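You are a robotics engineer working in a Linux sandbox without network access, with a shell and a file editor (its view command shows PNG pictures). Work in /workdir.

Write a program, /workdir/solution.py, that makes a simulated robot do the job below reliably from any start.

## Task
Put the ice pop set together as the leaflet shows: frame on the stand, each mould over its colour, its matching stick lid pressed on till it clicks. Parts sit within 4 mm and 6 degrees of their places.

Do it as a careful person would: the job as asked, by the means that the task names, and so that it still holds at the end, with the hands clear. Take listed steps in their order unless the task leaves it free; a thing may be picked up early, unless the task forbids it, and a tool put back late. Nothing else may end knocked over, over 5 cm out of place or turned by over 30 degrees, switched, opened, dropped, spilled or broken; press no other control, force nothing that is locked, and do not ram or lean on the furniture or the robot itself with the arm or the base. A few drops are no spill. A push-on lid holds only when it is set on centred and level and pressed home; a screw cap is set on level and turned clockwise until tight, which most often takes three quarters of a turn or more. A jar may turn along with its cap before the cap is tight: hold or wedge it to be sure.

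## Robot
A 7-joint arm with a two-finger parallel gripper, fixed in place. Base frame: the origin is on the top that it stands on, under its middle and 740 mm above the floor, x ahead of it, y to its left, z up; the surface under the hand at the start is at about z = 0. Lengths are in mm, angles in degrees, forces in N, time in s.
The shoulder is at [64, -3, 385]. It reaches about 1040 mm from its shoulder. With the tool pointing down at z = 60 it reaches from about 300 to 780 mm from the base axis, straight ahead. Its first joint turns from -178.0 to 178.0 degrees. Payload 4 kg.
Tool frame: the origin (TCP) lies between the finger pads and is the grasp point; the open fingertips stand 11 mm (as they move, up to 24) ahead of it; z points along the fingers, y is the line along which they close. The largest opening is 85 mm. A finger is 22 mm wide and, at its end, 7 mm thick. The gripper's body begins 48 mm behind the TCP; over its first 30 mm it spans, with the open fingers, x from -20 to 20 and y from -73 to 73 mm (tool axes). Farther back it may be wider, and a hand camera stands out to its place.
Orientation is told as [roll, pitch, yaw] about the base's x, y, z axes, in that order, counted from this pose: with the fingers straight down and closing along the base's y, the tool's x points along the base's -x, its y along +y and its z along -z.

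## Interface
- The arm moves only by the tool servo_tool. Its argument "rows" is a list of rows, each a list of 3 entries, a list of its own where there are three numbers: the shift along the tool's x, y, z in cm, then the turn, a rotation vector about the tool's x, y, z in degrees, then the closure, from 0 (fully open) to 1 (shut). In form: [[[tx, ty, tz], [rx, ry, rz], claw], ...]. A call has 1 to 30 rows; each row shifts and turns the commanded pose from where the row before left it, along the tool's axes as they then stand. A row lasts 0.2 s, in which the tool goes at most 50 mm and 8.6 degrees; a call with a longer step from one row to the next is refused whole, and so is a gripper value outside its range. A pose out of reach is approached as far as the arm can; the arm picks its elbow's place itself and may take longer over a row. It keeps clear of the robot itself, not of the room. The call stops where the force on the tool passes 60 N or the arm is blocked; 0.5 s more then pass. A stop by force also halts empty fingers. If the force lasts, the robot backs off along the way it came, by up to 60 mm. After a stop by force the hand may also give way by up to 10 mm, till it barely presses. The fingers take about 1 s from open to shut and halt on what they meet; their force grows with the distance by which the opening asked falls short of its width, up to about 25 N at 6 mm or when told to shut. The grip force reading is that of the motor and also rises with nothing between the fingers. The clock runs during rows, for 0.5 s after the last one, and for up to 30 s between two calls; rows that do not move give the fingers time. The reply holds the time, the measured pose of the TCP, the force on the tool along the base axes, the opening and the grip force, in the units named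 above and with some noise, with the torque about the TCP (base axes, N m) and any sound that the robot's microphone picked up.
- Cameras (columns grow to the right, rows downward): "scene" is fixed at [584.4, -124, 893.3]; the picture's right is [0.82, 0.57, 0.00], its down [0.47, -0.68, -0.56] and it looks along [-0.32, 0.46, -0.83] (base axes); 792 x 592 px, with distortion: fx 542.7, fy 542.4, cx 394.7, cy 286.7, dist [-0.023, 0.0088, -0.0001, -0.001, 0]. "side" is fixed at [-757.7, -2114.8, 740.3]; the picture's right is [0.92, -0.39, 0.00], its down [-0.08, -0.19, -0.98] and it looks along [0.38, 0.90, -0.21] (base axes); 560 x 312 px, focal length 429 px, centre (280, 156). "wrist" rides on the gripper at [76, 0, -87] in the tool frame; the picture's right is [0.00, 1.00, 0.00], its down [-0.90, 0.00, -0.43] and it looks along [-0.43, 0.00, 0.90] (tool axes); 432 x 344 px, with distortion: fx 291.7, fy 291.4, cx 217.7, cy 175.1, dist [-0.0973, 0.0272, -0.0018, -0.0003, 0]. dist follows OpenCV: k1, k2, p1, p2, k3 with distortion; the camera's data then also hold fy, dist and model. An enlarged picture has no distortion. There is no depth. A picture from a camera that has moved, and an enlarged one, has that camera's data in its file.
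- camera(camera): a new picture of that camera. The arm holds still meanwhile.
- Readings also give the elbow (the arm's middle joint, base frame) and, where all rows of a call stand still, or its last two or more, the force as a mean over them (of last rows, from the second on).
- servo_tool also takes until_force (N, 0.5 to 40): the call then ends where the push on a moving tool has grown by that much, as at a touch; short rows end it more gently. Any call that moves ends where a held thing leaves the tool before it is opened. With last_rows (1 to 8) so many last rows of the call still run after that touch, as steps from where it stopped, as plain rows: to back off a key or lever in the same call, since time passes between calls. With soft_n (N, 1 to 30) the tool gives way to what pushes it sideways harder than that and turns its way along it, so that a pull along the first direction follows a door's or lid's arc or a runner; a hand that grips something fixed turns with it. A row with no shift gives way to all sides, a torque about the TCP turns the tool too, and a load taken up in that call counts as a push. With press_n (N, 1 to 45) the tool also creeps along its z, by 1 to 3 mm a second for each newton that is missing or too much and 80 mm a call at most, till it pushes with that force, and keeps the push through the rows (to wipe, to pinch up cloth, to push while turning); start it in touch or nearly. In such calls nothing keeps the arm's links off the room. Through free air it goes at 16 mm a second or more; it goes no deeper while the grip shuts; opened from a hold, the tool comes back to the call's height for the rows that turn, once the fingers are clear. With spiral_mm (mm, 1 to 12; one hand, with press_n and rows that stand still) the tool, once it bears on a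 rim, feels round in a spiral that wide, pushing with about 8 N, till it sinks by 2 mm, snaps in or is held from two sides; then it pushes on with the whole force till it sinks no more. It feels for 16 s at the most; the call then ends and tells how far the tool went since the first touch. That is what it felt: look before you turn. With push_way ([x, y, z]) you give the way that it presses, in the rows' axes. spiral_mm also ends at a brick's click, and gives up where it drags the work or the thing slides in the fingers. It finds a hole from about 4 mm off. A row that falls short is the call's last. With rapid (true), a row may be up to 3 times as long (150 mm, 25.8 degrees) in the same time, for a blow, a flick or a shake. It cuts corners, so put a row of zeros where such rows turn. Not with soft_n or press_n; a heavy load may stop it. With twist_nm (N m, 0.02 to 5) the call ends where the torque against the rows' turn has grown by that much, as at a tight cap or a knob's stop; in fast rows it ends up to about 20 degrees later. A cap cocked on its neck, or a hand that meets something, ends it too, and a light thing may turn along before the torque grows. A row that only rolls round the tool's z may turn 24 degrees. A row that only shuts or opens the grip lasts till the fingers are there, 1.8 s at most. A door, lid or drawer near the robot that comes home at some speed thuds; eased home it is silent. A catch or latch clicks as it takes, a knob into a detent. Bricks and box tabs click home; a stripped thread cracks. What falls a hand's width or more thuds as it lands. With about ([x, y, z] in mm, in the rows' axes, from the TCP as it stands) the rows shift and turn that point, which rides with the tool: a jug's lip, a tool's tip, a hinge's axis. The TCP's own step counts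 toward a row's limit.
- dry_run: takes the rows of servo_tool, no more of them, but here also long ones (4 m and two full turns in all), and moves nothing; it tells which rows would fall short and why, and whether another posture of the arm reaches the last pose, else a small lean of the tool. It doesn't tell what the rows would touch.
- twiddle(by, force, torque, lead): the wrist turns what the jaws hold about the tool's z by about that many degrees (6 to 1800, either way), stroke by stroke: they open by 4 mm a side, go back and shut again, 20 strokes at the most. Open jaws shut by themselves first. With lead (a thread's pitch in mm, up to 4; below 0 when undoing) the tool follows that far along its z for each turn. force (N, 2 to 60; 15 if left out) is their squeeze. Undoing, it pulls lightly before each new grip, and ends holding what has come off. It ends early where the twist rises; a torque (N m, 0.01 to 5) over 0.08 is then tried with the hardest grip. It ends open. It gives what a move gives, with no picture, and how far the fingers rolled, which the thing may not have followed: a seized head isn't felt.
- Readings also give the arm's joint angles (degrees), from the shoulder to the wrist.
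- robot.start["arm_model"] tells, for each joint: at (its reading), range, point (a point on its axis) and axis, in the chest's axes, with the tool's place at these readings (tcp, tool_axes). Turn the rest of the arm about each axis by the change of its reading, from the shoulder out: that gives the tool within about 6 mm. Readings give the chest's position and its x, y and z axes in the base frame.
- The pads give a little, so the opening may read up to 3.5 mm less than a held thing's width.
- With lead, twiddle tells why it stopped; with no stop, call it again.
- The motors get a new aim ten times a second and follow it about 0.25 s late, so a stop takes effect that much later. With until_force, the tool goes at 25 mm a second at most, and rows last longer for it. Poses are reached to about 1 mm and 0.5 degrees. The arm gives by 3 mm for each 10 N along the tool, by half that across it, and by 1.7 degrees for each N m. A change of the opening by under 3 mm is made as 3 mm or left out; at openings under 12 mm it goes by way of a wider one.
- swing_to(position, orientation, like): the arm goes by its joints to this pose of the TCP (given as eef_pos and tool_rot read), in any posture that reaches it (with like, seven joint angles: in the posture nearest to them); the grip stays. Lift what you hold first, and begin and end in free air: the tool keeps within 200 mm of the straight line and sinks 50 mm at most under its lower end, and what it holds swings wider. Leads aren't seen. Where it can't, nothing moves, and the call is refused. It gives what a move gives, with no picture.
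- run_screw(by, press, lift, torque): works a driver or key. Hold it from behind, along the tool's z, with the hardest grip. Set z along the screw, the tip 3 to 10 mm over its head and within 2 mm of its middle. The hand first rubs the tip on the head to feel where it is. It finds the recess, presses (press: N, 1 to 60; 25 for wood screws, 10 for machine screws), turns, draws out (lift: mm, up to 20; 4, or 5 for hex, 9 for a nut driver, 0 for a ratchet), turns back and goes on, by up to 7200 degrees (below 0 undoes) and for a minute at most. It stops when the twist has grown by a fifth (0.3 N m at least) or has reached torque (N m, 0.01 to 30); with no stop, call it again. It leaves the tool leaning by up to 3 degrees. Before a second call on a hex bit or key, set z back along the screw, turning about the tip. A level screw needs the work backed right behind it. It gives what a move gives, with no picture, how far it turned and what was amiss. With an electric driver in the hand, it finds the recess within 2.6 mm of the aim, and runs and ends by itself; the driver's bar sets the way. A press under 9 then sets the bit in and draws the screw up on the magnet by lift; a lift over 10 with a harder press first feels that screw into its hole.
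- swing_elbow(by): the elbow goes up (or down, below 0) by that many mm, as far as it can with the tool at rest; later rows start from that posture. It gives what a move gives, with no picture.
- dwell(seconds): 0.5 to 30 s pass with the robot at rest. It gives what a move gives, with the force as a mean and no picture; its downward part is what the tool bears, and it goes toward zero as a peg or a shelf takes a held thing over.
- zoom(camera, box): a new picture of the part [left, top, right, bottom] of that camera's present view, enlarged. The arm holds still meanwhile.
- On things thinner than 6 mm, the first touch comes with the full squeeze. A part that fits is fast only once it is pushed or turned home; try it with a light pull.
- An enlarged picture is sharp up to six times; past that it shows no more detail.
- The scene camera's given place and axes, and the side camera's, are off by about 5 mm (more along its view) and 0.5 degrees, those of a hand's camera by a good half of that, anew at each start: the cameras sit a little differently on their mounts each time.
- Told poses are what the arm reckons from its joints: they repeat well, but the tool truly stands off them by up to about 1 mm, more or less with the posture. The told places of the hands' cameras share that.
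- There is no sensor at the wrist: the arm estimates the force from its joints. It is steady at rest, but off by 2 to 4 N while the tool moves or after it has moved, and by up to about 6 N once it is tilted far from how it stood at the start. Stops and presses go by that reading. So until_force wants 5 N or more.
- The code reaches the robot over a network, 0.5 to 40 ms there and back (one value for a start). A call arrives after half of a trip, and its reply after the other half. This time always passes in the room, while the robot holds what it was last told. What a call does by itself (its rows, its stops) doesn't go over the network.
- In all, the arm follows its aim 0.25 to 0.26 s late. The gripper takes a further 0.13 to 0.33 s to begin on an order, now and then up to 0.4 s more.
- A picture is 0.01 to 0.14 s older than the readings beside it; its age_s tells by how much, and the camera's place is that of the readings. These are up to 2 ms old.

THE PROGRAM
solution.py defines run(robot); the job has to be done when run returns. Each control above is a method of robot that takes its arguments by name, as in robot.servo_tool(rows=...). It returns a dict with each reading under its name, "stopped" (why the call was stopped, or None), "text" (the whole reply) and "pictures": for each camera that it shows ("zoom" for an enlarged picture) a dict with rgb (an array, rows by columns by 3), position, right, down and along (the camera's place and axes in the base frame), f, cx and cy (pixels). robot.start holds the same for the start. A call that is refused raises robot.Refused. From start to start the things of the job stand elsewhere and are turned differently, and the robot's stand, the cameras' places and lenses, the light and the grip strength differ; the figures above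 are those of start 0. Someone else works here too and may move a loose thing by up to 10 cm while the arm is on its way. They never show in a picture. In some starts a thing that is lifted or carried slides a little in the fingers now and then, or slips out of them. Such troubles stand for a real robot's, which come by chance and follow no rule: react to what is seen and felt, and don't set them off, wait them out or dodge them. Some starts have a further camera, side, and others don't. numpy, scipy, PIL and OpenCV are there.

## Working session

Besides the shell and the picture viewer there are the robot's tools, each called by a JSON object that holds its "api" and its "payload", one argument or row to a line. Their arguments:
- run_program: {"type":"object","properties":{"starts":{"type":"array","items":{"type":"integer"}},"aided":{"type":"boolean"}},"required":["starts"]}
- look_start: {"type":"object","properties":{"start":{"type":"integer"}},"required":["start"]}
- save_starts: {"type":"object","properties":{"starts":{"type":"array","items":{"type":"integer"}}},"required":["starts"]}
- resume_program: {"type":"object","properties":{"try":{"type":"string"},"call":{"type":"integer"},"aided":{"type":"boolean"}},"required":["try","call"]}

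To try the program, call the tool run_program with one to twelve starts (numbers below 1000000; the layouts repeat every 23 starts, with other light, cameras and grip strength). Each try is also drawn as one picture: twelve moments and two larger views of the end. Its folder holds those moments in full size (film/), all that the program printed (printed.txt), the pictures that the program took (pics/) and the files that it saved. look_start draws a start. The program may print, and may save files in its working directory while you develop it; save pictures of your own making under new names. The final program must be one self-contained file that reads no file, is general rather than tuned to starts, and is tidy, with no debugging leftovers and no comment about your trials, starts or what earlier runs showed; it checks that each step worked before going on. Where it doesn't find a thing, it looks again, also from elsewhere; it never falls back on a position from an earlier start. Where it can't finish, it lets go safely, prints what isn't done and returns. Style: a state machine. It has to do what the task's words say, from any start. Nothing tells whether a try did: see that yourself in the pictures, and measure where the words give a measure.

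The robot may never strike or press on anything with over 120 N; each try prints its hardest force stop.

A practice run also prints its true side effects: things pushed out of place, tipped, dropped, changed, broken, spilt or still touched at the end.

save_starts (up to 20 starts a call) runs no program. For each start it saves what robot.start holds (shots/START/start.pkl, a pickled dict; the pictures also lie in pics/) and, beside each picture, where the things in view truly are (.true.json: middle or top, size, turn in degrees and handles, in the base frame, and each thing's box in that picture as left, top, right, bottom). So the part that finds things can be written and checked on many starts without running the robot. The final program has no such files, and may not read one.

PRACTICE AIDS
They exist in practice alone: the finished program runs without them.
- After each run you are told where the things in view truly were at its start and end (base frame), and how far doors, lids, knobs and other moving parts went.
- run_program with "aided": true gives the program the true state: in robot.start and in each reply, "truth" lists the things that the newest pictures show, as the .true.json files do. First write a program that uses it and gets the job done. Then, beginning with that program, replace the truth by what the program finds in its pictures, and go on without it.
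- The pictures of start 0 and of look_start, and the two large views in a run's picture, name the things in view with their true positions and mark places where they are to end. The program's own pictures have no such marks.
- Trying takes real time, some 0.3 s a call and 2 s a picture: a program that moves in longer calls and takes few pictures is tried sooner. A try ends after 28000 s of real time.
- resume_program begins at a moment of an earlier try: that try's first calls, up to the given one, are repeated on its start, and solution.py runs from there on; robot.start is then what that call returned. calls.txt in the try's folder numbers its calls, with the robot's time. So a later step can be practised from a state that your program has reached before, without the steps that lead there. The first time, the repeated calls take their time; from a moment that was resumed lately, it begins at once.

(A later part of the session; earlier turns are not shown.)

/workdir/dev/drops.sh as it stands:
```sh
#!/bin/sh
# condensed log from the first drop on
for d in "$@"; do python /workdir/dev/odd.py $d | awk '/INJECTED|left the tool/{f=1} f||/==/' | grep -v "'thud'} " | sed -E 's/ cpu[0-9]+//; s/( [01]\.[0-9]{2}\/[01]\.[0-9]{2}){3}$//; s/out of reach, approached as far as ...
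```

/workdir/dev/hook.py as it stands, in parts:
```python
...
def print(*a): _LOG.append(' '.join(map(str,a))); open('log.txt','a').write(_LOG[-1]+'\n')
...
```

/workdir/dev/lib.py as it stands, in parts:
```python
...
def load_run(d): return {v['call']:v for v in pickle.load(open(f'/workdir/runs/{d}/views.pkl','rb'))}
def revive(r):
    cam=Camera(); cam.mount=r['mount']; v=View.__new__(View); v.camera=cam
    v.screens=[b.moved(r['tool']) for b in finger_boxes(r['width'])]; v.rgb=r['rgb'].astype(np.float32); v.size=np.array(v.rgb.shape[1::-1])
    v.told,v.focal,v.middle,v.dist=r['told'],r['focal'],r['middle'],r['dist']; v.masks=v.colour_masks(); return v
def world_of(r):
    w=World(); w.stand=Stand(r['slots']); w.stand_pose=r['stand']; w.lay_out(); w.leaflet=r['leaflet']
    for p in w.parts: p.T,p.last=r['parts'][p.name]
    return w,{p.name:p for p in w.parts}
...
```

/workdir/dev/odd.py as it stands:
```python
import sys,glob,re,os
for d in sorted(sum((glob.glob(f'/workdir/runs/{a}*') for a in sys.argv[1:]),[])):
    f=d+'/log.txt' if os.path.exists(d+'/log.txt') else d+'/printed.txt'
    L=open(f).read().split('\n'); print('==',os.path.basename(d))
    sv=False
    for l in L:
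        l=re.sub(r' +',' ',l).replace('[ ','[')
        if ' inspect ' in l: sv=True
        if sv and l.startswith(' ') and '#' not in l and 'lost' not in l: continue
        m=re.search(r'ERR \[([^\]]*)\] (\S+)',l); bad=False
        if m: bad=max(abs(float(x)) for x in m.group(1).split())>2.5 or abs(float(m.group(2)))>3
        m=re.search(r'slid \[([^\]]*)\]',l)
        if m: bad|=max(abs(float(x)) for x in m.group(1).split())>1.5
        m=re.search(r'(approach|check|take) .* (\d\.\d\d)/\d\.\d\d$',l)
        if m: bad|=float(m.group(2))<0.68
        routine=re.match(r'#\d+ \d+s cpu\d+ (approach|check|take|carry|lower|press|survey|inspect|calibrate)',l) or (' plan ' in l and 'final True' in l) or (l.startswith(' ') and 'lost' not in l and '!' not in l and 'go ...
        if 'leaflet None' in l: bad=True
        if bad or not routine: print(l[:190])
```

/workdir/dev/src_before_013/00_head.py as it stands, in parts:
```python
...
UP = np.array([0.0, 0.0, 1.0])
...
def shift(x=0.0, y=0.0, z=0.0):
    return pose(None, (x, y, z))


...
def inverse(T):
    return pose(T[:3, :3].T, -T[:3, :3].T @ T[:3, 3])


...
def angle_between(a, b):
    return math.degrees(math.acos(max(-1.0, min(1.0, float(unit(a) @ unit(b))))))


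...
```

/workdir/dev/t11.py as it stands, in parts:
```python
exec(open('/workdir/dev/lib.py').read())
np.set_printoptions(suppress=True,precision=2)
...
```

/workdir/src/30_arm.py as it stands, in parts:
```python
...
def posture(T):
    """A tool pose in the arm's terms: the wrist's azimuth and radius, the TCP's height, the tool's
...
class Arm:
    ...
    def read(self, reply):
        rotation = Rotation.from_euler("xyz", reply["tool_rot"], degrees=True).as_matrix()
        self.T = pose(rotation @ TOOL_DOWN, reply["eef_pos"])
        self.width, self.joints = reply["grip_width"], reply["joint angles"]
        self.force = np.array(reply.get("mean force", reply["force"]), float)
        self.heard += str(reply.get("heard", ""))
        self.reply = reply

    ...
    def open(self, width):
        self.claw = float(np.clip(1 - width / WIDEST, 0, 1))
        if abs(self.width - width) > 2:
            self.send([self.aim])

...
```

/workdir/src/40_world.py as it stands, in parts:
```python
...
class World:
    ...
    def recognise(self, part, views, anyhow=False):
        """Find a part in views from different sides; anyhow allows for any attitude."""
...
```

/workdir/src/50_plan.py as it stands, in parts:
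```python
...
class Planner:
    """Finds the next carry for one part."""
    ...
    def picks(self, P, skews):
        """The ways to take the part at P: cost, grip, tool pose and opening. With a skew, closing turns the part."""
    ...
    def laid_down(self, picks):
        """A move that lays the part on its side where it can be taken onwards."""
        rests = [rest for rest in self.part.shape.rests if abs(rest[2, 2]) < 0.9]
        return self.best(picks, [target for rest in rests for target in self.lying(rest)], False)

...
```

{"api": "run_program", "payload": {
  "starts": [2,3,6,7,12,16],
  "aided": true
}}

```text
start 2: the program ran to its end; ended at 769 s after 657 calls; force stops 0; side effects: none; picture: runs/015_start2/film.png
truly, at the start (base frame, mm): white frame middle [405.0, 370.0, 34.0], turned -90.0 degrees; red pop mould middle [469.0, 727.0, 57.0], turned -34.0 degrees; orange pop mould middle [184.0, 673.0, 57.0], turned 129.0 degrees; yellow pop mould middle [435.0, 629.0, 57.0], turned -4.0 degrees; green pop mould middle [357.0, 665.0, 57.0], turned 91.0 degrees; blue pop mould middle [353.0, 741.0, 57.0], turned -107.0 degrees; purple pop mould middle [168.0, 527.0, 57.0], turned 72.0 degrees; red stick lid middle [245.0, 50.0, 66.0], turned -90.0 degrees; orange stick lid middle [395.0, 135.0, 66.0], turned -90.0 degrees; yellow stick lid middle [320.0, 135.0, 66.0], turned -90.0 degrees; green stick lid middle [395.0, 50.0, 66.0], turned -90.0 degrees; blue stick lid middle [245.0, 135.0, 66.0], turned -90.0 degrees; purple stick lid middle [320.0, 50.0, 66.0], turned -90.0 degrees; steel stand middle [225.0, 370.0, 43.0], turned -90.0 degrees; grey prep board middle [300.0, 370.0, 36.0], turned -90.0 degrees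; leaflet middle [596.0, 462.0, 133.0], turned -90.0 degrees
truly, at the end (base frame, mm): white frame middle [225.0, 371.0, 72.0], turned -90.0 degrees; red pop mould middle [262.0, 438.0, 65.0], turned -90.0 degrees; orange pop mould middle [261.0, 371.0, 65.0], turned 90.0 degrees; yellow pop mould middle [261.0, 302.0, 65.0], turned 90.0 degrees; green pop mould middle [189.0, 440.0, 65.0], turned 90.0 degrees; blue pop mould middle [188.0, 371.0, 65.0], turned -90.0 degrees; purple pop mould middle [189.0, 304.0, 65.0], turned 90.0 degrees; red stick lid middle [262.0, 438.0, 94.0], turned 90.0 degrees; orange stick lid middle [261.0, 371.0, 94.0], turned 90.0 degrees; yellow stick lid middle [261.0, 302.0, 94.0], turned 89.0 degrees; green stick lid middle [189.0, 440.0, 94.0], turned -90.0 degrees; blue stick lid middle [188.0, 371.0, 94.0], turned 91.0 degrees; purple stick lid middle [189.0, 304.0, 94.0], turned -90.0 degrees; steel stand middle [225.0, 370.0, 43.0], turned -90.0 degrees; grey prep board middle [300.0, 370.0, 36.0], turned -90.0 degrees; leaflet middle [596.0, 462.0, 133.0], turned -90.0 degrees
The ice pop set is put together.

start 3: the program ran to its end; ended at 617 s after 545 calls; force stops 0; side effects: none; picture: runs/015_start3/film.png
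truly, at the start (base frame, mm): white frame middle [455.0, 220.0, 34.0], turned -90.0 degrees; red pop mould middle [370.0, 455.0, 57.0], turned -90.0 degrees; orange pop mould middle [196.0, 472.0, 57.0], turned -137.0 degrees; yellow pop mould middle [526.0, 459.0, 57.0], turned 162.0 degrees; green pop mould middle [438.0, 601.0, 57.0], turned -74.0 degrees; blue pop mould middle [336.0, 617.0, 57.0], turned 61.0 degrees; purple pop mould middle [261.0, 617.0, 57.0], turned -142.0 degrees; red stick lid middle [295.0, -100.0, 66.0], turned -90.0 degrees; orange stick lid middle [445.0, -15.0, 66.0], turned -90.0 degrees; yellow stick lid middle [370.0, -15.0, 66.0], turned -90.0 degrees; green stick lid middle [445.0, -100.0, 66.0], turned -90.0 degrees; blue stick lid middle [295.0, -15.0, 66.0], turned -90.0 degrees; purple stick lid middle [370.0, -100.0, 66.0], turned -90.0 degrees; steel stand middle [275.0, 220.0, 43.0], turned -90.0 degrees
truly, at the end (base frame, mm): white frame middle [276.0, 220.0, 72.0], turned -90.0 degrees; red pop mould middle [312.0, 287.0, 65.0], turned -90.0 degrees; orange pop mould middle [313.0, 220.0, 65.0], turned -90.0 degrees; yellow pop mould middle [313.0, 153.0, 65.0], turned -90.0 degrees; green pop mould middle [241.0, 287.0, 65.0], turned -90.0 degrees; blue pop mould middle [240.0, 221.0, 65.0], turned 89.0 degrees; purple pop mould middle [240.0, 151.0, 65.0], turned -90.0 degrees; red stick lid middle [312.0, 287.0, 94.0], turned 90.0 degrees; orange stick lid middle [313.0, 220.0, 94.0], turned 90.0 degrees; yellow stick lid middle [313.0, 153.0, 94.0], turned 90.0 degrees; green stick lid middle [241.0, 287.0, 94.0], turned -90.0 degrees; blue stick lid middle [240.0, 221.0, 94.0], turned -90.0 degrees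; purple stick lid middle [240.0, 151.0, 94.0], turned 90.0 degrees; steel stand middle [275.0, 220.0, 43.0], turned -90.0 degrees; grey prep board middle [350.0, 220.0, 36.0], turned -90.0 degrees; leaflet middle [663.0, 222.0, 133.0], turned -89.0 degrees
The ice pop set is put together.

start 6: the program ran to its end; ended at 846 s after 593 calls; force stops 0; side effects: none; picture: runs/015_start6/film.png
truly, at the start (base frame, mm): white frame middle [619.0, 46.0, 34.0], turned -135.0 degrees; red pop mould middle [725.0, 272.0, 57.0], turned -135.0 degrees; orange pop mould middle [603.0, 393.0, 57.0], turned 62.0 degrees; yellow pop mould middle [635.0, 269.0, 57.0], turned 35.0 degrees; green pop mould middle [788.0, 433.0, 57.0], turned 29.0 degrees; blue pop mould middle [964.0, 189.0, 11.0], turned 58.0 degrees; purple pop mould middle [672.0, 325.0, 57.0], turned -135.0 degrees; red stick lid middle [279.0, -67.0, 66.0], turned -135.0 degrees; orange stick lid middle [445.0, -113.0, 66.0], turned -135.0 degrees; yellow stick lid middle [392.0, -60.0, 66.0], turned -135.0 degrees; green stick lid middle [385.0, -173.0, 66.0], turned -135.0 degrees; blue stick lid middle [339.0, -7.0, 66.0], turned -135.0 degrees; purple stick lid middle [332.0, -120.0, 66.0], turned -135.0 degrees; leaflet middle [713.0, -146.0, 133.0], turned -133.0 degrees; grey prep board middle [544.0, 120.0, 36.0], turned -135.0 degrees; steel stand middle [491.0, 173.0, 43.0], turned -135.0 degrees
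truly, at the end (base frame, mm): white frame middle [492.0, 173.0, 72.0], turned -135.0 degrees; red pop mould middle [566.0, 195.0, 65.0], turned -135.0 degrees; orange pop mould middle [517.0, 147.0, 65.0], turned 45.0 degrees; yellow pop mould middle [470.0, 100.0, 65.0], turned 45.0 degrees; green pop mould middle [515.0, 245.0, 65.0], turned 45.0 degrees; blue pop mould middle [467.0, 200.0, 65.0], turned 45.0 degrees; purple pop mould middle [419.0, 151.0, 65.0], turned -134.0 degrees; red stick lid middle [566.0, 195.0, 94.0], turned -135.0 degrees; orange stick lid middle [569.0, 101.0, 33.0], turned -46.0 degrees; yellow stick lid middle [470.0, 100.0, 94.0], turned -135.0 degrees; green stick lid middle [515.0, 245.0, 94.0], turned -135.0 degrees; blue stick lid middle [467.0, 200.0, 94.0], turned -135.0 degrees; purple stick lid middle [109.0, 222.0, 19.0], turned -138.0 degrees; steel stand middle [491.0, 173.0, 43.0], turned -135.0 degrees; grey prep board middle [545.0, 120.0, 36.0], turned -135.0 degrees
Not done: orange lid, purple lid

start 7: the program ran to its end; ended at 716 s after 628 calls; force stops 0; side effects: none; picture: runs/015_start7/film.png
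truly, at the start (base frame, mm): white frame middle [455.0, 370.0, 34.0], turned -90.0 degrees; red pop mould middle [370.0, 605.0, 57.0], turned -90.0 degrees; orange pop mould middle [259.0, 690.0, 57.0], turned -120.0 degrees; yellow pop mould middle [466.0, 760.0, 57.0], turned 22.0 degrees; green pop mould middle [345.0, 774.0, 57.0], turned 165.0 degrees; blue pop mould middle [502.0, 681.0, 57.0], turned -146.0 degrees; purple pop mould middle [205.0, 539.0, 57.0], turned 130.0 degrees; red stick lid middle [295.0, 50.0, 66.0], turned -90.0 degrees; orange stick lid middle [445.0, 135.0, 66.0], turned -90.0 degrees; yellow stick lid middle [370.0, 135.0, 66.0], turned -90.0 degrees; green stick lid middle [445.0, 50.0, 66.0], turned -90.0 degrees; blue stick lid middle [295.0, 135.0, 66.0], turned -90.0 degrees; purple stick lid middle [370.0, 50.0, 66.0], turned -90.0 degrees; grey prep board middle [350.0, 370.0, 36.0], turned -90.0 degrees; steel stand middle [275.0, 370.0, 43.0], turned -90.0 degrees; leaflet middle [663.0, 392.0, 133.0], turned -90.0 degrees
truly, at the end (base frame, mm): white frame middle [275.0, 370.0, 72.0], turned -90.0 degrees; red pop mould middle [311.0, 438.0, 65.0], turned -90.0 degrees; orange pop mould middle [312.0, 371.0, 65.0], turned -90.0 degrees; yellow pop mould middle [311.0, 302.0, 65.0], turned 90.0 degrees; green pop mould middle [238.0, 438.0, 65.0], turned 90.0 degrees; blue pop mould middle [238.0, 369.0, 65.0], turned -90.0 degrees; purple pop mould middle [239.0, 302.0, 65.0], turned 90.0 degrees; red stick lid middle [311.0, 438.0, 94.0], turned -90.0 degrees; orange stick lid middle [312.0, 371.0, 94.0], turned 90.0 degrees; yellow stick lid middle [311.0, 302.0, 94.0], turned -90.0 degrees; green stick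 lid middle [238.0, 438.0, 94.0], turned -90.0 degrees; blue stick lid middle [238.0, 369.0, 94.0], turned -90.0 degrees; purple stick lid middle [239.0, 302.0, 94.0], turned -89.0 degrees; steel stand middle [275.0, 370.0, 43.0], turned -90.0 degrees; grey prep board middle [350.0, 370.0, 36.0], turned -90.0 degrees
The ice pop set is put together.

start 12: the program ran to its end; ended at 635 s after 562 calls; force stops 0; side effects: none; picture: runs/015_start12/film.png
truly, at the start (base frame, mm): white frame middle [405.0, 270.0, 34.0], turned -90.0 degrees; red pop mould middle [373.0, 640.0, 57.0], turned -81.0 degrees; orange pop mould middle [194.0, 560.0, 57.0], turned -88.0 degrees; yellow pop mould middle [439.0, 547.0, 57.0], turned -40.0 degrees; green pop mould middle [290.0, 677.0, 57.0], turned -151.0 degrees; blue pop mould middle [465.0, 632.0, 57.0], turned 178.0 degrees; purple pop mould middle [169.0, 476.0, 57.0], turned 156.0 degrees; red stick lid middle [245.0, -50.0, 66.0], turned -90.0 degrees; orange stick lid middle [395.0, 35.0, 66.0], turned -90.0 degrees; yellow stick lid middle [320.0, 35.0, 66.0], turned -90.0 degrees; green stick lid middle [395.0, -50.0, 66.0], turned -90.0 degrees; blue stick lid middle [245.0, 35.0, 66.0], turned -90.0 degrees; purple stick lid middle [320.0, -50.0, 66.0], turned -90.0 degrees; steel stand middle [225.0, 270.0, 43.0], turned -90.0 degrees; grey prep board middle [300.0, 270.0, 36.0], turned -90.0 degrees; leaflet middle [605.0, 278.0, 133.0], turned -93.0 degrees
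truly, at the end (base frame, mm): white frame middle [225.0, 271.0, 72.0], turned -90.0 degrees; red pop mould middle [261.0, 339.0, 65.0], turned -91.0 degrees; orange pop mould middle [261.0, 271.0, 65.0], turned -89.0 degrees; yellow pop mould middle [260.0, 202.0, 65.0], turned -90.0 degrees; green pop mould middle [188.0, 340.0, 65.0], turned -90.0 degrees; blue pop mould middle [189.0, 270.0, 65.0], turned 89.0 degrees; purple pop mould middle [189.0, 203.0, 65.0], turned 90.0 degrees; red stick lid middle [261.0, 339.0, 94.0], turned -90.0 degrees; orange stick lid middle [261.0, 271.0, 94.0], turned 90.0 degrees; yellow stick lid middle [260.0, 202.0, 94.0], turned -90.0 degrees; green stick lid middle [188.0, 340.0, 94.0], turned -90.0 degrees; blue stick lid middle [189.0, 270.0, 94.0], turned 91.0 degrees; purple stick lid middle [189.0, 203.0, 94.0], turned 90.0 degrees; steel stand middle [225.0, 270.0, 43.0], turned -90.0 degrees; grey prep board middle [300.0, 270.0, 36.0], turned -90.0 degrees; leaflet middle [605.0, 278.0, 133.0], turned -93.0 degrees
The ice pop set is put together.

start 16: the program ran to its end; ended at 621 s after 554 calls; force stops 0; side effects: none; picture: runs/015_start16/film.png
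truly, at the start (base frame, mm): white frame middle [455.0, 320.0, 34.0], turned -90.0 degrees; red pop mould middle [511.0, 585.0, 57.0], turned 92.0 degrees; orange pop mould middle [224.0, 539.0, 57.0], turned 147.0 degrees; yellow pop mould middle [445.0, 555.0, 57.0], turned -90.0 degrees; green pop mould middle [502.0, 711.0, 57.0], turned 133.0 degrees; blue pop mould middle [321.0, 673.0, 57.0], turned 151.0 degrees; purple pop mould middle [295.0, 555.0, 57.0], turned -90.0 degrees; red stick lid middle [295.0, 0.0, 66.0], turned -90.0 degrees; orange stick lid middle [445.0, 85.0, 66.0], turned -90.0 degrees; yellow stick lid middle [370.0, 85.0, 66.0], turned -90.0 degrees; green stick lid middle [445.0, 0.0, 66.0], turned -90.0 degrees; blue stick lid middle [295.0, 85.0, 66.0], turned -90.0 degrees; purple stick lid middle [370.0, 0.0, 66.0], turned -90.0 degrees; steel stand middle [275.0, 320.0, 43.0], turned -90.0 degrees; grey prep board middle [350.0, 320.0, 36.0], turned -90.0 degrees
truly, at the end (base frame, mm): white frame middle [275.0, 321.0, 72.0], turned -90.0 degrees; red pop mould middle [312.0, 389.0, 65.0], turned 90.0 degrees; orange pop mould middle [312.0, 321.0, 65.0], turned 90.0 degrees; yellow pop mould middle [311.0, 252.0, 65.0], turned -90.0 degrees; green pop mould middle [239.0, 389.0, 65.0], turned 90.0 degrees; blue pop mould middle [240.0, 321.0, 65.0], turned 90.0 degrees; purple pop mould middle [239.0, 254.0, 65.0], turned -90.0 degrees; red stick lid middle [312.0, 389.0, 94.0], turned -89.0 degrees; orange stick lid middle [312.0, 321.0, 94.0], turned 90.0 degrees; yellow stick lid middle [311.0, 252.0, 94.0], turned -90.0 degrees; green stick lid middle [239.0, 389.0, 94.0], turned 90.0 degrees; blue stick lid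 middle [240.0, 321.0, 94.0], turned -90.0 degrees; purple stick lid middle [239.0, 254.0, 94.0], turned 91.0 degrees; steel stand middle [275.0, 320.0, 43.0], turned -90.0 degrees; grey prep board middle [350.0, 320.0, 36.0], turned -90.0 degrees; leaflet middle [663.0, 266.0, 133.0], turned -89.0 degrees
The ice pop set is put together.
```

```bash
cd /workdir; grep -c INJECTED runs/015_*/log.txt; tail -qn1 runs/015_*/log.txt; N=60 dev/drops.sh 015_start6; for s in 2 3 7 12 16; do echo == $s; python dev/odd.py 015_start$s | grep -v -E "INJECTED|thud|choose|plan .*final False" | cut -c1-170 | head -14; done
```

```text
runs/015_start12/log.txt:4
runs/015_start16/log.txt:4
runs/015_start2/log.txt:5
runs/015_start3/log.txt:4
runs/015_start6/log.txt:4
runs/015_start7/log.txt:4
dry 32s
dry 29s
dry 40s
dry 33s
dry 144s
dry 36s
== 015_start6
carry: INJECTED drop of yellow lid at row 6 of 9
#237 choose yellow lid [468. 125.8 102.7] y-124.0 t133.6 ERR [1. -0.2 -0.3] -0.0 tilt 134
#238 plan yellow lid w12 lean135 open34 c220 final False [686. 139. 29.]
#245 take w11.9 bias [0. 0. 0. 0. 0. 0.] 0.58/0.10
#251 carry slid [1.9 0. 5.1 -0. 1.4 0. ] [682.6 151. 99.9] y14.9 t108.3 ERR [0.6 -2. -3.1] -0.1 tilt 115 0.58/0.10 0.00/0.75
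#256 plan yellow lid w26 lean75 open48 c100 final False [470. 99. 115.]
#270 carry slid [-5. 0. -1. 0.1 2.5 0.2] [469.8 98.8 170.5] y150.1 t2.3 ERR [-0.2 -0.2 3.5] 0.1 tilt 1 0.90/0.29 0.00/0.72
carry: INJECTED drop of orange lid at row 7 of 12
#323 choose orange lid [543.7 105.5 43. ] y-118.0 t111.1 ERR [0.7 -0.5 -1. ] 0.0 tilt 112
plan: no way to move the orange lid was found
#336 choose orange lid [543.5 106. 42.9] y-118.1 t111.1 ERR [0.5 0. -1.1] -0.1 tilt 112
plan: no way to move the orange lid was found
#348 choose orange lid [543.7 105.9 42.9] y-118.2 t111.1 ERR [0.7 -0.1 -1.1] -0.2 tilt 112
plan: no way to move the orange lid was found
#361 choose orange lid [543.5 105.8 42.8] y-118.3 t111.1 ERR [0.5 -0.2 -1.2] -0.3 tilt 112
plan: no way to move the orange lid was found
carry: INJECTED drop of red lid at row 8 of 16
 #376 ! MOVED orange stick lid [543.0, 106.0, 44.0] y62.0 t112 -> [552.0, 102.0, 44.0] y73.0 t112
#385 choose red lid [526.2 63.1 43.1] y-86.0 t111.2 ERR [0.2 -0.9 -0.9] -0.0 tilt 112
#386 plan red lid w30 lean160 open44 c217 final False [559. -49. 38.]
take: the jaws did not close on the red lid
 #399 ! MOVED orange stick lid [552.0, 102.0, 44.0] y73.0 t112 -> [561.0, 97.0, 47.0] y-47.0 t126
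#408 choose red lid [528.8 57.7 43.1] y-91.7 t111.1 ERR [0.8 -0.3 -0.9] -0.7 tilt 112
#409 plan red lid w30 lean145 open44 c200 final False [522. -9. 38.]
 #421 ! MOVED orange stick lid [563.0, 102.0, 45.0] y-54.0 t124 -> [569.0, 101.0, 33.0] y-46.0 t107
#422 carry slid [0.3 0. 3.4 0.1 -2.1 -0.2] [514.5 -16.6 113. ] y-135.3 t113.1 ERR [0.5 -0.6 -2. ] -0.3 tilt 113 0.90/0.63 0.65/0.77
#427 plan red lid w12 lean60 open34 c70 final False [567. 196. 115.]
 #439 ! j3 [96.1, 78.7, 78.7, 126.1, 53.2, -19.0, -135.1]
#455 take w11.9 bias [0. 0. 0. 0. 0. 0.] 0.57/0.16
carry: INJECTED drop of purple lid at row 9 of 13
#495 choose purple lid [108.2 221.9 18.7] y42.2 t107.0 ERR [-0.8 -0.1 -0.3] 0.2 tilt 107
 #496 ! DRY 19 rows row 3, 4, 5 (row 3: the arm would meet the robot's body; short by 28.0 mm and 0.0 degrees; another posture of the arm reaches the 
 #497 ! DRY 24 rows row 5, 6, 7, 8 (row 5: the arm would meet the robot's body; short by 35.0 mm and 0.0 degrees; another posture of the arm reaches t
 #498 ! DRY 19 rows row 3, 4, 5 (row 3: the arm would meet the robot's body; short by 28.0 mm and 0.0 degrees; another posture of the arm reaches the 
 #499 ! DRY 24 rows row 5, 6, 7, 8 (row 5: the arm would meet the robot's body; short by 35.0 mm and 0.0 degrees; another posture of the arm reaches t
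 #500 ! DRY 19 rows row 3, 4, 5 (row 3: the arm would meet the robot's body; short by 28.0 mm and 0.0 degrees; another posture of the arm reaches the 
 #501 ! DRY 24 rows row 5, 6, 7, 8 (row 5: the arm would meet the robot's body; short by 35.0 mm and 0.0 degrees; another posture of the arm reaches t
 #502 ! DRY 19 rows row 3, 4, 5 (row 3: the arm would meet the robot's body; short by 28.0 mm and 0.0 degrees; another posture of the arm reaches the 
 #503 ! DRY 24 rows row 5, 6, 7, 8 (row 5: the arm would meet the robot's body; short by 35.0 mm and 0.0 degrees; another posture of the arm reaches t
 #504 ! DRY 19 rows row 3, 4, 5 (row 3: the arm would meet the robot's body; short by 28.0 mm and 0.0 degrees; another posture of the arm reaches the 
 #505 ! DRY 24 rows row 5, 6, 7, 8 (row 5: the arm would meet the robot's body; short by 35.0 mm and 0.0 degrees; another posture of the arm reaches t
 #506 ! DRY 19 rows row 3, 4, 5 (row 3: the arm would meet the robot's body; short by 28.0 mm and 0.0 degrees; another posture of the arm reaches the 
 #507 ! DRY 24 rows row 5, 6, 7, 8 (row 5: the arm would meet the robot's body; short by 35.0 mm and 0.0 degrees; another posture of the arm reaches t
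 #508 ! DRY 19 rows row 3, 4, 5 (row 3: the arm would meet the robot's body; short by 28.0 mm and 0.0 degrees; another posture of the arm reaches the 
 #509 ! DRY 24 rows row 5, 6, 7, 8 (row 5: the arm would meet the robot's body; short by 35.0 mm and 0.0 degrees; another posture of the arm reaches t
 #510 ! DRY 19 rows row 3, 4, 5 (row 3: the arm would meet the robot's body; short by 28.0 mm and 0.0 degrees; another posture of the arm reaches the 
 #511 ! DRY 24 rows row 5, 6, 7, 8 (row 5: the arm would meet the robot's body; short by 35.0 mm and 0.0 degrees; another posture of the arm reaches t
 #512 ! DRY 19 rows row 3, 4, 5 (row 3: the arm would meet the robot's body; short by 28.0 mm and 0.0 degrees; another posture of the arm reaches the 
 #513 ! DRY 24 rows row 5, 6, 7, 8 (row 5: the arm would meet the robot's body; short by 35.0 mm and 0.0 degrees; another posture of the arm reaches t
 #514 ! DRY 19 rows row 3, 4, 5 (row 3: the arm would meet the robot's body; short by 28.0 mm and 0.0 degrees; another posture of the arm reaches the 
 #515 ! DRY 24 rows row 5, 6, 7, 8 (row 5: the arm would meet the robot's body; short by 35.0 mm and 0.0 degrees; another posture of the arm reaches t
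 #516 ! DRY 19 rows row 3, 4, 5 (row 3: the arm would meet the robot's body; short by 28.0 mm and 0.0 degrees; another posture of the arm reaches the 
 #517 ! DRY 24 rows row 5, 6, 7, 8 (row 5: the arm would meet the robot's body; short by 35.0 mm and 0.0 degrees; another posture of the arm reaches t
 #518 ! DRY 19 rows row 3, 4, 5 (row 3: the arm would meet the robot's body; short by 28.0 mm and 0.0 degrees; another posture of the arm reaches the 
 #519 ! DRY 24 rows row 5, 6, 7, 8 (row 5: the arm would meet the robot's body; short by 35.0 mm and 0.0 degrees; another posture of the arm reaches t
 #520 ! DRY 19 rows row 3, 4, 5 (row 3: the arm would meet the robot's body; short by 28.0 mm and 0.0 degrees; another posture of the arm reaches the 
 #521 ! DRY 24 rows row 5, 6, 7, 8 (row 5: the arm would meet the robot's body; short by 35.0 mm and 0.0 degrees; another posture of the arm reaches t
 #522 ! DRY 19 rows row 3, 4, 5 (row 3: the arm would meet the robot's body; short by 28.0 mm and 0.0 degrees; another posture of the arm reaches the 
 #523 ! DRY 24 rows row 5, 6, 7, 8 (row 5: the arm would meet the robot's body; short by 35.0 mm and 0.0 degrees; another posture of the arm reaches t
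== 2
== 015_start2
#232 262s cpu1 carry slid [-3.4 0.1 1.2 0. 3.2 0.1] [261.8 305.2 171.9] y-165.0 t3.5 ERR [-0.2 -0.8 -0.1] 0.0 tilt 4 0.92/0.40 0.00/0.72
 #372 ! DRY 10 rows row 10 (row 10: the arm would meet the robot's body; short by 9.0 mm and 4.0 degrees; another posture of the arm reaches the last pose)
 #412 ! {'the tool went since the first touch': [1.0, 1.3, -0.2]} [249.0, 29.3, 102.2] [1.4, 1.5, 11.0] 26.0
#481 569s cpu1 carry slid [-1.9 0.1 0.7 0. 3.3 0. ] [374.2 490.5 103.3] y0.3 t110.2 ERR [0.2 -1.5 -1.7] -0.7 tilt 110 0.99/0.11 0.00/0.59
#500 594s cpu1 carry slid [2. 0.1 1.5 0. 0.7 -0.1] [319.2 50.5 136.7] y-170.1 t0.6 ERR [0.2 0.5 0.7] -0.1 tilt 1 0.76/0.85 0.51/0.83
 #544 ! j3 [-69.1, 50.2, -87.1, 132.4, 15.3, 41.9, 50.6]
The ice pop set is put together.
dry 40s
== 3
== 015_start3
 #18 ! j3 [26.5, 7.5, 70.9, 127.7, -34.4, 54.0, 44.0]
#148 164s cpu0 carry slid [-0.1 -0. -4.9 -0. -0.1 -0. ] [238.8 219. 124.7] y90.1 t0.1 ERR [-0.2 -0. 0.7] 0.1 tilt 0 0.91/0.59 0.96/0.31
 #171 ! stopped in row 2: it sank and bears again, or is held from two sides; the commanded pose is now the measured one {'the tool went since the first touch': [2.1, -2.
 #255 ! j3 [50.1, 30.2, 77.6, 132.5, -41.3, 48.3, 9.4]
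 #262 ! j3 [56.9, 20.0, 84.0, 116.5, -22.3, 63.2, 11.2]
take: the fingers met something on the way to the red lid
take: the fingers met something on the way to the red lid
#366 425s cpu0 take w12.1 bias [0. 0. 0. 0. 0. 0.] 0.38/0.17
#519 592s cpu0 take w12.1 bias [0. 0. 0. 0. 0. 0.] 0.60/0.22
The ice pop set is put together.
dry 33s
== 7
== 015_start7
 #60 ! j3 [91.3, 82.4, 65.2, 41.4, -28.1, 41.3, -52.3]
#311 337s cpu0 approach [447.4 134. 65.5] y9.2 t0.1 ERR [1.4 -3. -0.5] -0.8 tilt 0 0.94/0.98
#414 461s cpu0 check [239.1 303.1 99.8] y134.1 t0.0 ERR [1.1 -2.9 -1.2] 0.1 tilt 0 0.85/0.57
#423 472s cpu0 take w12.0 bias [0. 0. 0. 0. 0. 0.] 0.53/0.23
take: the fingers met something on the way to the blue lid
#508 564s cpu0 approach [475.6 280.6 32.1] y-77.7 t107.0 ERR [2.6 -2.4 -0.9] -0.7 tilt 107 0.95/1.00
take: the fingers met something on the way to the blue lid
#559 625s cpu1 carry slid [-1.1 -0.2 1.8 -0. -0.2 0. ] [242.4 368.5 174.4] y44.6 t0.1 ERR [3.4 -3.5 0.4] -0.4 tilt 0 0.65/0.85 0.35/0.79
#563 631s cpu0 check [240.9 370.9 100.3] y43.5 t0.0 ERR [2.9 -2.1 -0.7] -1.5 tilt 0 0.64/0.56
 #582 ! {'the tool went since the first touch': [0.0, 0.1, 0.0]} [240.6, 368.4, 136.9] [-1.0, -1.3, 9.7] 12.0
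The ice pop set is put together.
dry 36s
== 12
== 015_start12
#52 65s cpu0 carry slid [0. 0.1 5. 0.1 -0. -0. ] [224.4 270.6 90.6] y90.1 t0.1 ERR [0.4 0.6 0.6] 0.1 tilt 0 0.91/0.37
 #288 ! MOVED short stadium wall [220.0, -435.0, 37.0] y0.0 t0 -> [220.0, -395.0, 37.0] y0.0 t0
 #306 ! DRY 11 rows row 10, 11 (row 10: the arm would meet the robot's body; short by 7.0 mm and 3.0 degrees; another posture of the arm reaches the last pose)
#346 388s cpu0 check [260.9 339.1 100.5] y44.6 t0.0 ERR [0.9 -1.9 -0.5] -0.4 tilt 0 0.65/0.54
#356 398s cpu0 take w12.0 bias [0. -0. 0. 0. 0. 0.] 0.63/0.19
#382 430s cpu0 carry slid [0.9 0.1 2.4 0. -0.8 -0. ] [189.1 204.3 163.3] y-90.2 t0.9 ERR [0.1 0.3 1.3] -0.2 tilt 1 0.92/0.35 0.99/0.13
 #444 ! j3 [-28.4, 73.6, -63.2, 127.1, 31.3, -3.8, 59.0]
check: the blue lid is not as it was set down
#471 534s cpu0 take w12.0 bias [-0. 0. 0. 0. 0. 0.] 0.50/0.23
#522 593s cpu1 carry slid [0.8 -0.2 3.6 0. -4.3 -0. ] [192.8 335.3 174.8] y45.1 t4.4 ERR [0.8 -1.7 -0.2] 0.1 tilt 5 0.86/0.87 0.22/0.85
#526 600s cpu0 check [187.4 340.1 100.5] y45.8 t0.0 ERR [0.4 -0.9 -0.5] 0.8 tilt 0 0.54/0.55
The ice pop set is put together.
dry 32s
== 16
== 015_start16
#327 359s cpu1 carry slid [-1.3 -0. 2.3 -0. 0.2 0. ] [424.7 437.1 105. ] y30.2 t107.1 ERR [1.7 -1.9 -0. ] 0.2 tilt 107 0.95/0.31 0.00/0.61
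#347 384s cpu1 carry slid [-0.8 -0. 1.7 -0. 0.7 0.1] [313.1 388.3 174.7] y45.7 t0.8 ERR [1.1 -0.7 1.7] -0.3 tilt 0 0.74/0.85 0.49/0.80
#361 400s cpu0 take w12.1 bias [0. 0. -0. 0. 0. 0.] 0.63/0.20
#474 514s cpu0 approach [425.1 276.9 43.7] y-176.3 t121.8 ERR [0.1 -1.1 -0.3] 0.7 tilt 121 0.67/1.00
take: the fingers met something on the way to the green lid
#496 535s cpu0 approach [425. 274. 44.] y-175.6 t121.8 ERR [0. -1. -0.] 0.4 tilt 121 0.67/1.00
#500 540s cpu0 take w26.0 bias [0. -0. -0. 0. 0. 0.] 0.13/0.46
 #505 ! j3 [-80.6, 70.7, -70.7, 141.5, -52.2, -22.5, 133.8]
#505 549s cpu1 carry slid [-9.6 0. -0.3 0. 29.3 -0. ] [453.6 6.8 143.1] y130.1 t29.2 ERR [-4.4 -2.2 8.1] -0.9 tilt 26 0.00/0.43 0.04/0.68
 #508 ! {'the tool went since the first touch': [-2.9, -1.5, -2.0]} [431.4, -8.7, 167.6] [2.5, -3.8, 10.1] 26.4
lower: the green lid did not go down to its place
#515 574s cpu1 carry slid [-2.3 0. 2.7 0. -0.9 -0.1] [443.6 -0.9 135.3] y130.0 t1.2 ERR [-0.4 0.1 2.3] -1.0 tilt 4 0.94/0.36 0.12/0.70
The ice pop set is put together.
```

```bash
cd /workdir; cat > /tmp/d.py <<'E'
exec(open('/workdir/dev/lib.py').read())
np.set_printoptions(suppress=True,precision=0,linewidth=200)
for a in sys.argv[1:]:
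    d,c,n=a.split(':'); R=load_run(d); n=n.replace('_',' ')
    ks=[k for k in R if k<=int(c)][-3:]; vs=[revive(R[k]) for k in ks]; w,P=world_of(R[ks[-1]]); p=P[n]
    any(w.recognise(p,vs,x) for x in(False,True)); p.home=w.board@shift(-55,-235,80)
    print(a,(inverse(w.board)@p.T)[:3].round(2).tolist())
    pl=Planner(w,p); picks=pl.picks(p.T,(0,)); sk=pl.picks(p.T,(-12,12,-24,24))
    print(len(picks),len(sk))
    for c,g,T,o in sorted(picks,key=lambda x:x[0])[:60:4]: print(round(c),g.width,round(angle_between(g.T[:3,2],-UP)),o,posture(T))
    print(pl.laid_down(sk) is not None)
E
python /tmp/d.py 015_start6:323:orange_lid 015_start6:495:purple_lid; grep -n "#49[4-7]" runs/015_start6/log.txt | cut -c1-250; tail -32 runs/015_start6/log.txt | grep -v ERR | cut -c1-170
```

```text
015_start6:323:orange_lid [[0.11, -0.96, -0.27, 5.34], [-0.34, -0.29, 0.89, 1.26], [-0.93, -0.0, -0.36, 37.95]]
0 0
False
015_start6:495:purple_lid [[0.05, 0.29, 0.96, -367.55], [1.0, -0.01, -0.05, -237.66], [0.0, 0.96, -0.29, 14.63]]
9 60
105 12 120 34 [ 94. 302.  42.  -8.  10.  38.]
121 12 120 21 [ 92. 284.  39.  -8.  10.  41.]
129 12 120 34 [ 95. 304.  52.  -8.  10.  37.]
True
147:#495 600s cpu1 choose purple lid [108.2 221.9  18.7] y42.2 t107.0 ERR [-0.8 -0.1 -0.3] 0.2 tilt 107 0.19/1.00 0.00/0.00 0.73/0.93
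148:      #496 ! DRY 19 rows row 3, 4, 5 (row 3: the arm would meet the robot's body; short by 28.0 mm and 0.0 degrees; another posture of the arm reaches the last pose)
149:      #497 ! DRY 24 rows row 5, 6, 7, 8 (row 5: the arm would meet the robot's body; short by 35.0 mm and 0.0 degrees; another posture of the arm reaches the last pose)
      #538 ! DRY 19 rows row 3, 4, 5 (row 3: the arm would meet the robot's body; short by 28.0 mm and 0.0 degrees; another posture of the arm reaches the last pose)
#539 600s cpu0 plan blue lid w12 lean0 open34 c13 final True [468. 199. 107.]
#546 799s cpu0 take w11.9 bias [ 0.   0.   0.6  0.  -0.  -0. ] 0.84/0.35
      #553 ! stopped in row 15: the force on the tool changed by as much as was asked; the commanded pose now lies on the row's line, as far along as the tool got {'heard
#553 809s cpu0 lower left [0.9 0.1 1.3] F [-2.8  2.6  0.2]
#554 810s cpu0 press 1 calls snap left [0.8 0.2 2.5]
#558 812s cpu0 plan green lid w12 lean0 open34 c14 final True [515. 246. 107.]
#566 820s cpu0 take w11.9 bias [-0.3  0.1  0.8  0.  -0.   0. ] 0.91/0.35
#573 830s cpu0 lower left [1.  0.1 2.9] F [-0.5  0.   0.7]
      #578 !  {'heard': 'snap'} [516.7, 247.0, 136.2] [-4.7, -0.9, 20.0] 11.9
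#579 835s cpu0 press 6 calls snap left [ 0.6 -0.5  1.6]
      orange lid lost
Not done: orange lid, purple lid
dry 144s
```

```bash
cd /workdir; for s in 3 7 16; do grep -B4 -A2 "met something" runs/015_start$s/log.txt | sed -E 's/ +/ /g' | cut -c1-170; done
```

```text
 #262 ! j3 [56.9, 20.0, 84.0, 116.5, -22.3, 63.2, 11.2]
#274 315s cpu1 choose red lid [408.8 117.1 33.2] y35.2 t107.1 ERR [-1.2 0.1 0.2] 0.2 tilt 107 0.16/1.00 0.00/0.06 0.83/1.00
#275 315s cpu5 plan red lid w26 lean90 open48 c186 final False [431. 328. 29.]
#280 327s cpu0 approach [408.4 117.1 33. ] y35.3 t107.0 ERR [-1.6 0.1 -0. ] 0.3 tilt 107 0.91/1.00
take: the fingers met something on the way to the red lid
#297 341s cpu1 choose red lid [409.4 116.9 32.7] y35.2 t107.0 ERR [-0.6 -0.1 -0.3] 0.2 tilt 107 0.15/1.00 0.88/1.00 0.88/1.00
#298 341s cpu5 plan red lid w26 lean90 open48 c197 final False [473. 333. 29.]
#302 350s cpu0 approach [408.7 118. 32.7] y35.2 t107.1 ERR [-1.3 1. -0.3] 0.2 tilt 107 0.96/1.00
take: the fingers met something on the way to the red lid
#319 366s cpu1 choose red lid [409.5 117.1 33.1] y35.1 t107.1 ERR [-0.5 -0.9 0.1] 0.1 tilt 107 0.15/1.00 0.88/1.00 0.87/1.00
#320 366s cpu5 plan red lid w12 lean90 open34 c200 final False [431. 328. 29.]
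#477 532s cpu0 lower left [-0.4 -0.7 -0.6] F [ 0.8 -0.5 1.8]
#480 535s cpu0 check [484.5 246.9 32.5] y-90.3 t107.1 ERR [ 0.5 -2.1 -0.5] -0.3 tilt 107 0.92/1.00
#481 535s cpu1 plan blue lid w26 lean75 open48 c97 final False [241. 369. 114.]
#486 541s cpu0 approach [485.5 246.5 32.6] y-90.3 t107.1 ERR [ 1.5 -2.5 -0.4] -0.3 tilt 107 0.94/1.00
take: the fingers met something on the way to the blue lid
 #492 ! {'heard': 'thud'} [445.8, 246.9, 163.8] [-1.2, 0.8, 0.0] 84.8
#503 558s cpu1 choose blue lid [474.3 280.8 32. ] y-77.8 t106.9 ERR [ 1.3 -2.2 -1. ] -0.8 tilt 107 0.13/1.00 0.01/0.89 0.82/1.00
#504 558s cpu1 plan blue lid w26 lean75 open48 c112 final False [241. 369. 114.]
#508 564s cpu0 approach [475.6 280.6 32.1] y-77.7 t107.0 ERR [ 2.6 -2.4 -0.9] -0.7 tilt 107 0.95/1.00
take: the fingers met something on the way to the blue lid
 #514 ! {'heard': 'thud'} [435.5, 272.1, 162.8] [0.5, 0.6, -0.5] 85.2
#525 581s cpu1 choose blue lid [466.2 280.2 32.2] y-80.1 t107.0 ERR [ 1.2 -1.8 -0.8] -1.1 tilt 107 0.16/1.00 0.82/1.00 0.77/1.00
carry: INJECTED drop of green lid at row 14 of 31
#469 510s cpu1 choose green lid [424.3 276.2 43.7] y-176.4 t121.7 ERR [-0.7 -1.8 -0.3] 0.6 tilt 121 0.13/1.00 0.35/0.87 0.00/0.57
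#470 510s cpu0 plan green lid w26 lean75 open48 c107 final False [444. -0. 80.]
#474 514s cpu0 approach [425.1 276.9 43.7] y-176.3 t121.8 ERR [ 0.1 -1.1 -0.3] 0.7 tilt 121 0.67/1.00
take: the fingers met something on the way to the green lid
#491 530s cpu1 choose green lid [424. 274.3 43.9] y-175.8 t121.8 ERR [-1. -0.7 -0.1] 0.2 tilt 121 0.15/1.00 0.24/1.00 0.85/1.00
#492 530s cpu0 plan green lid w26 lean75 open48 c147 final False [444. -0. 80.]
```

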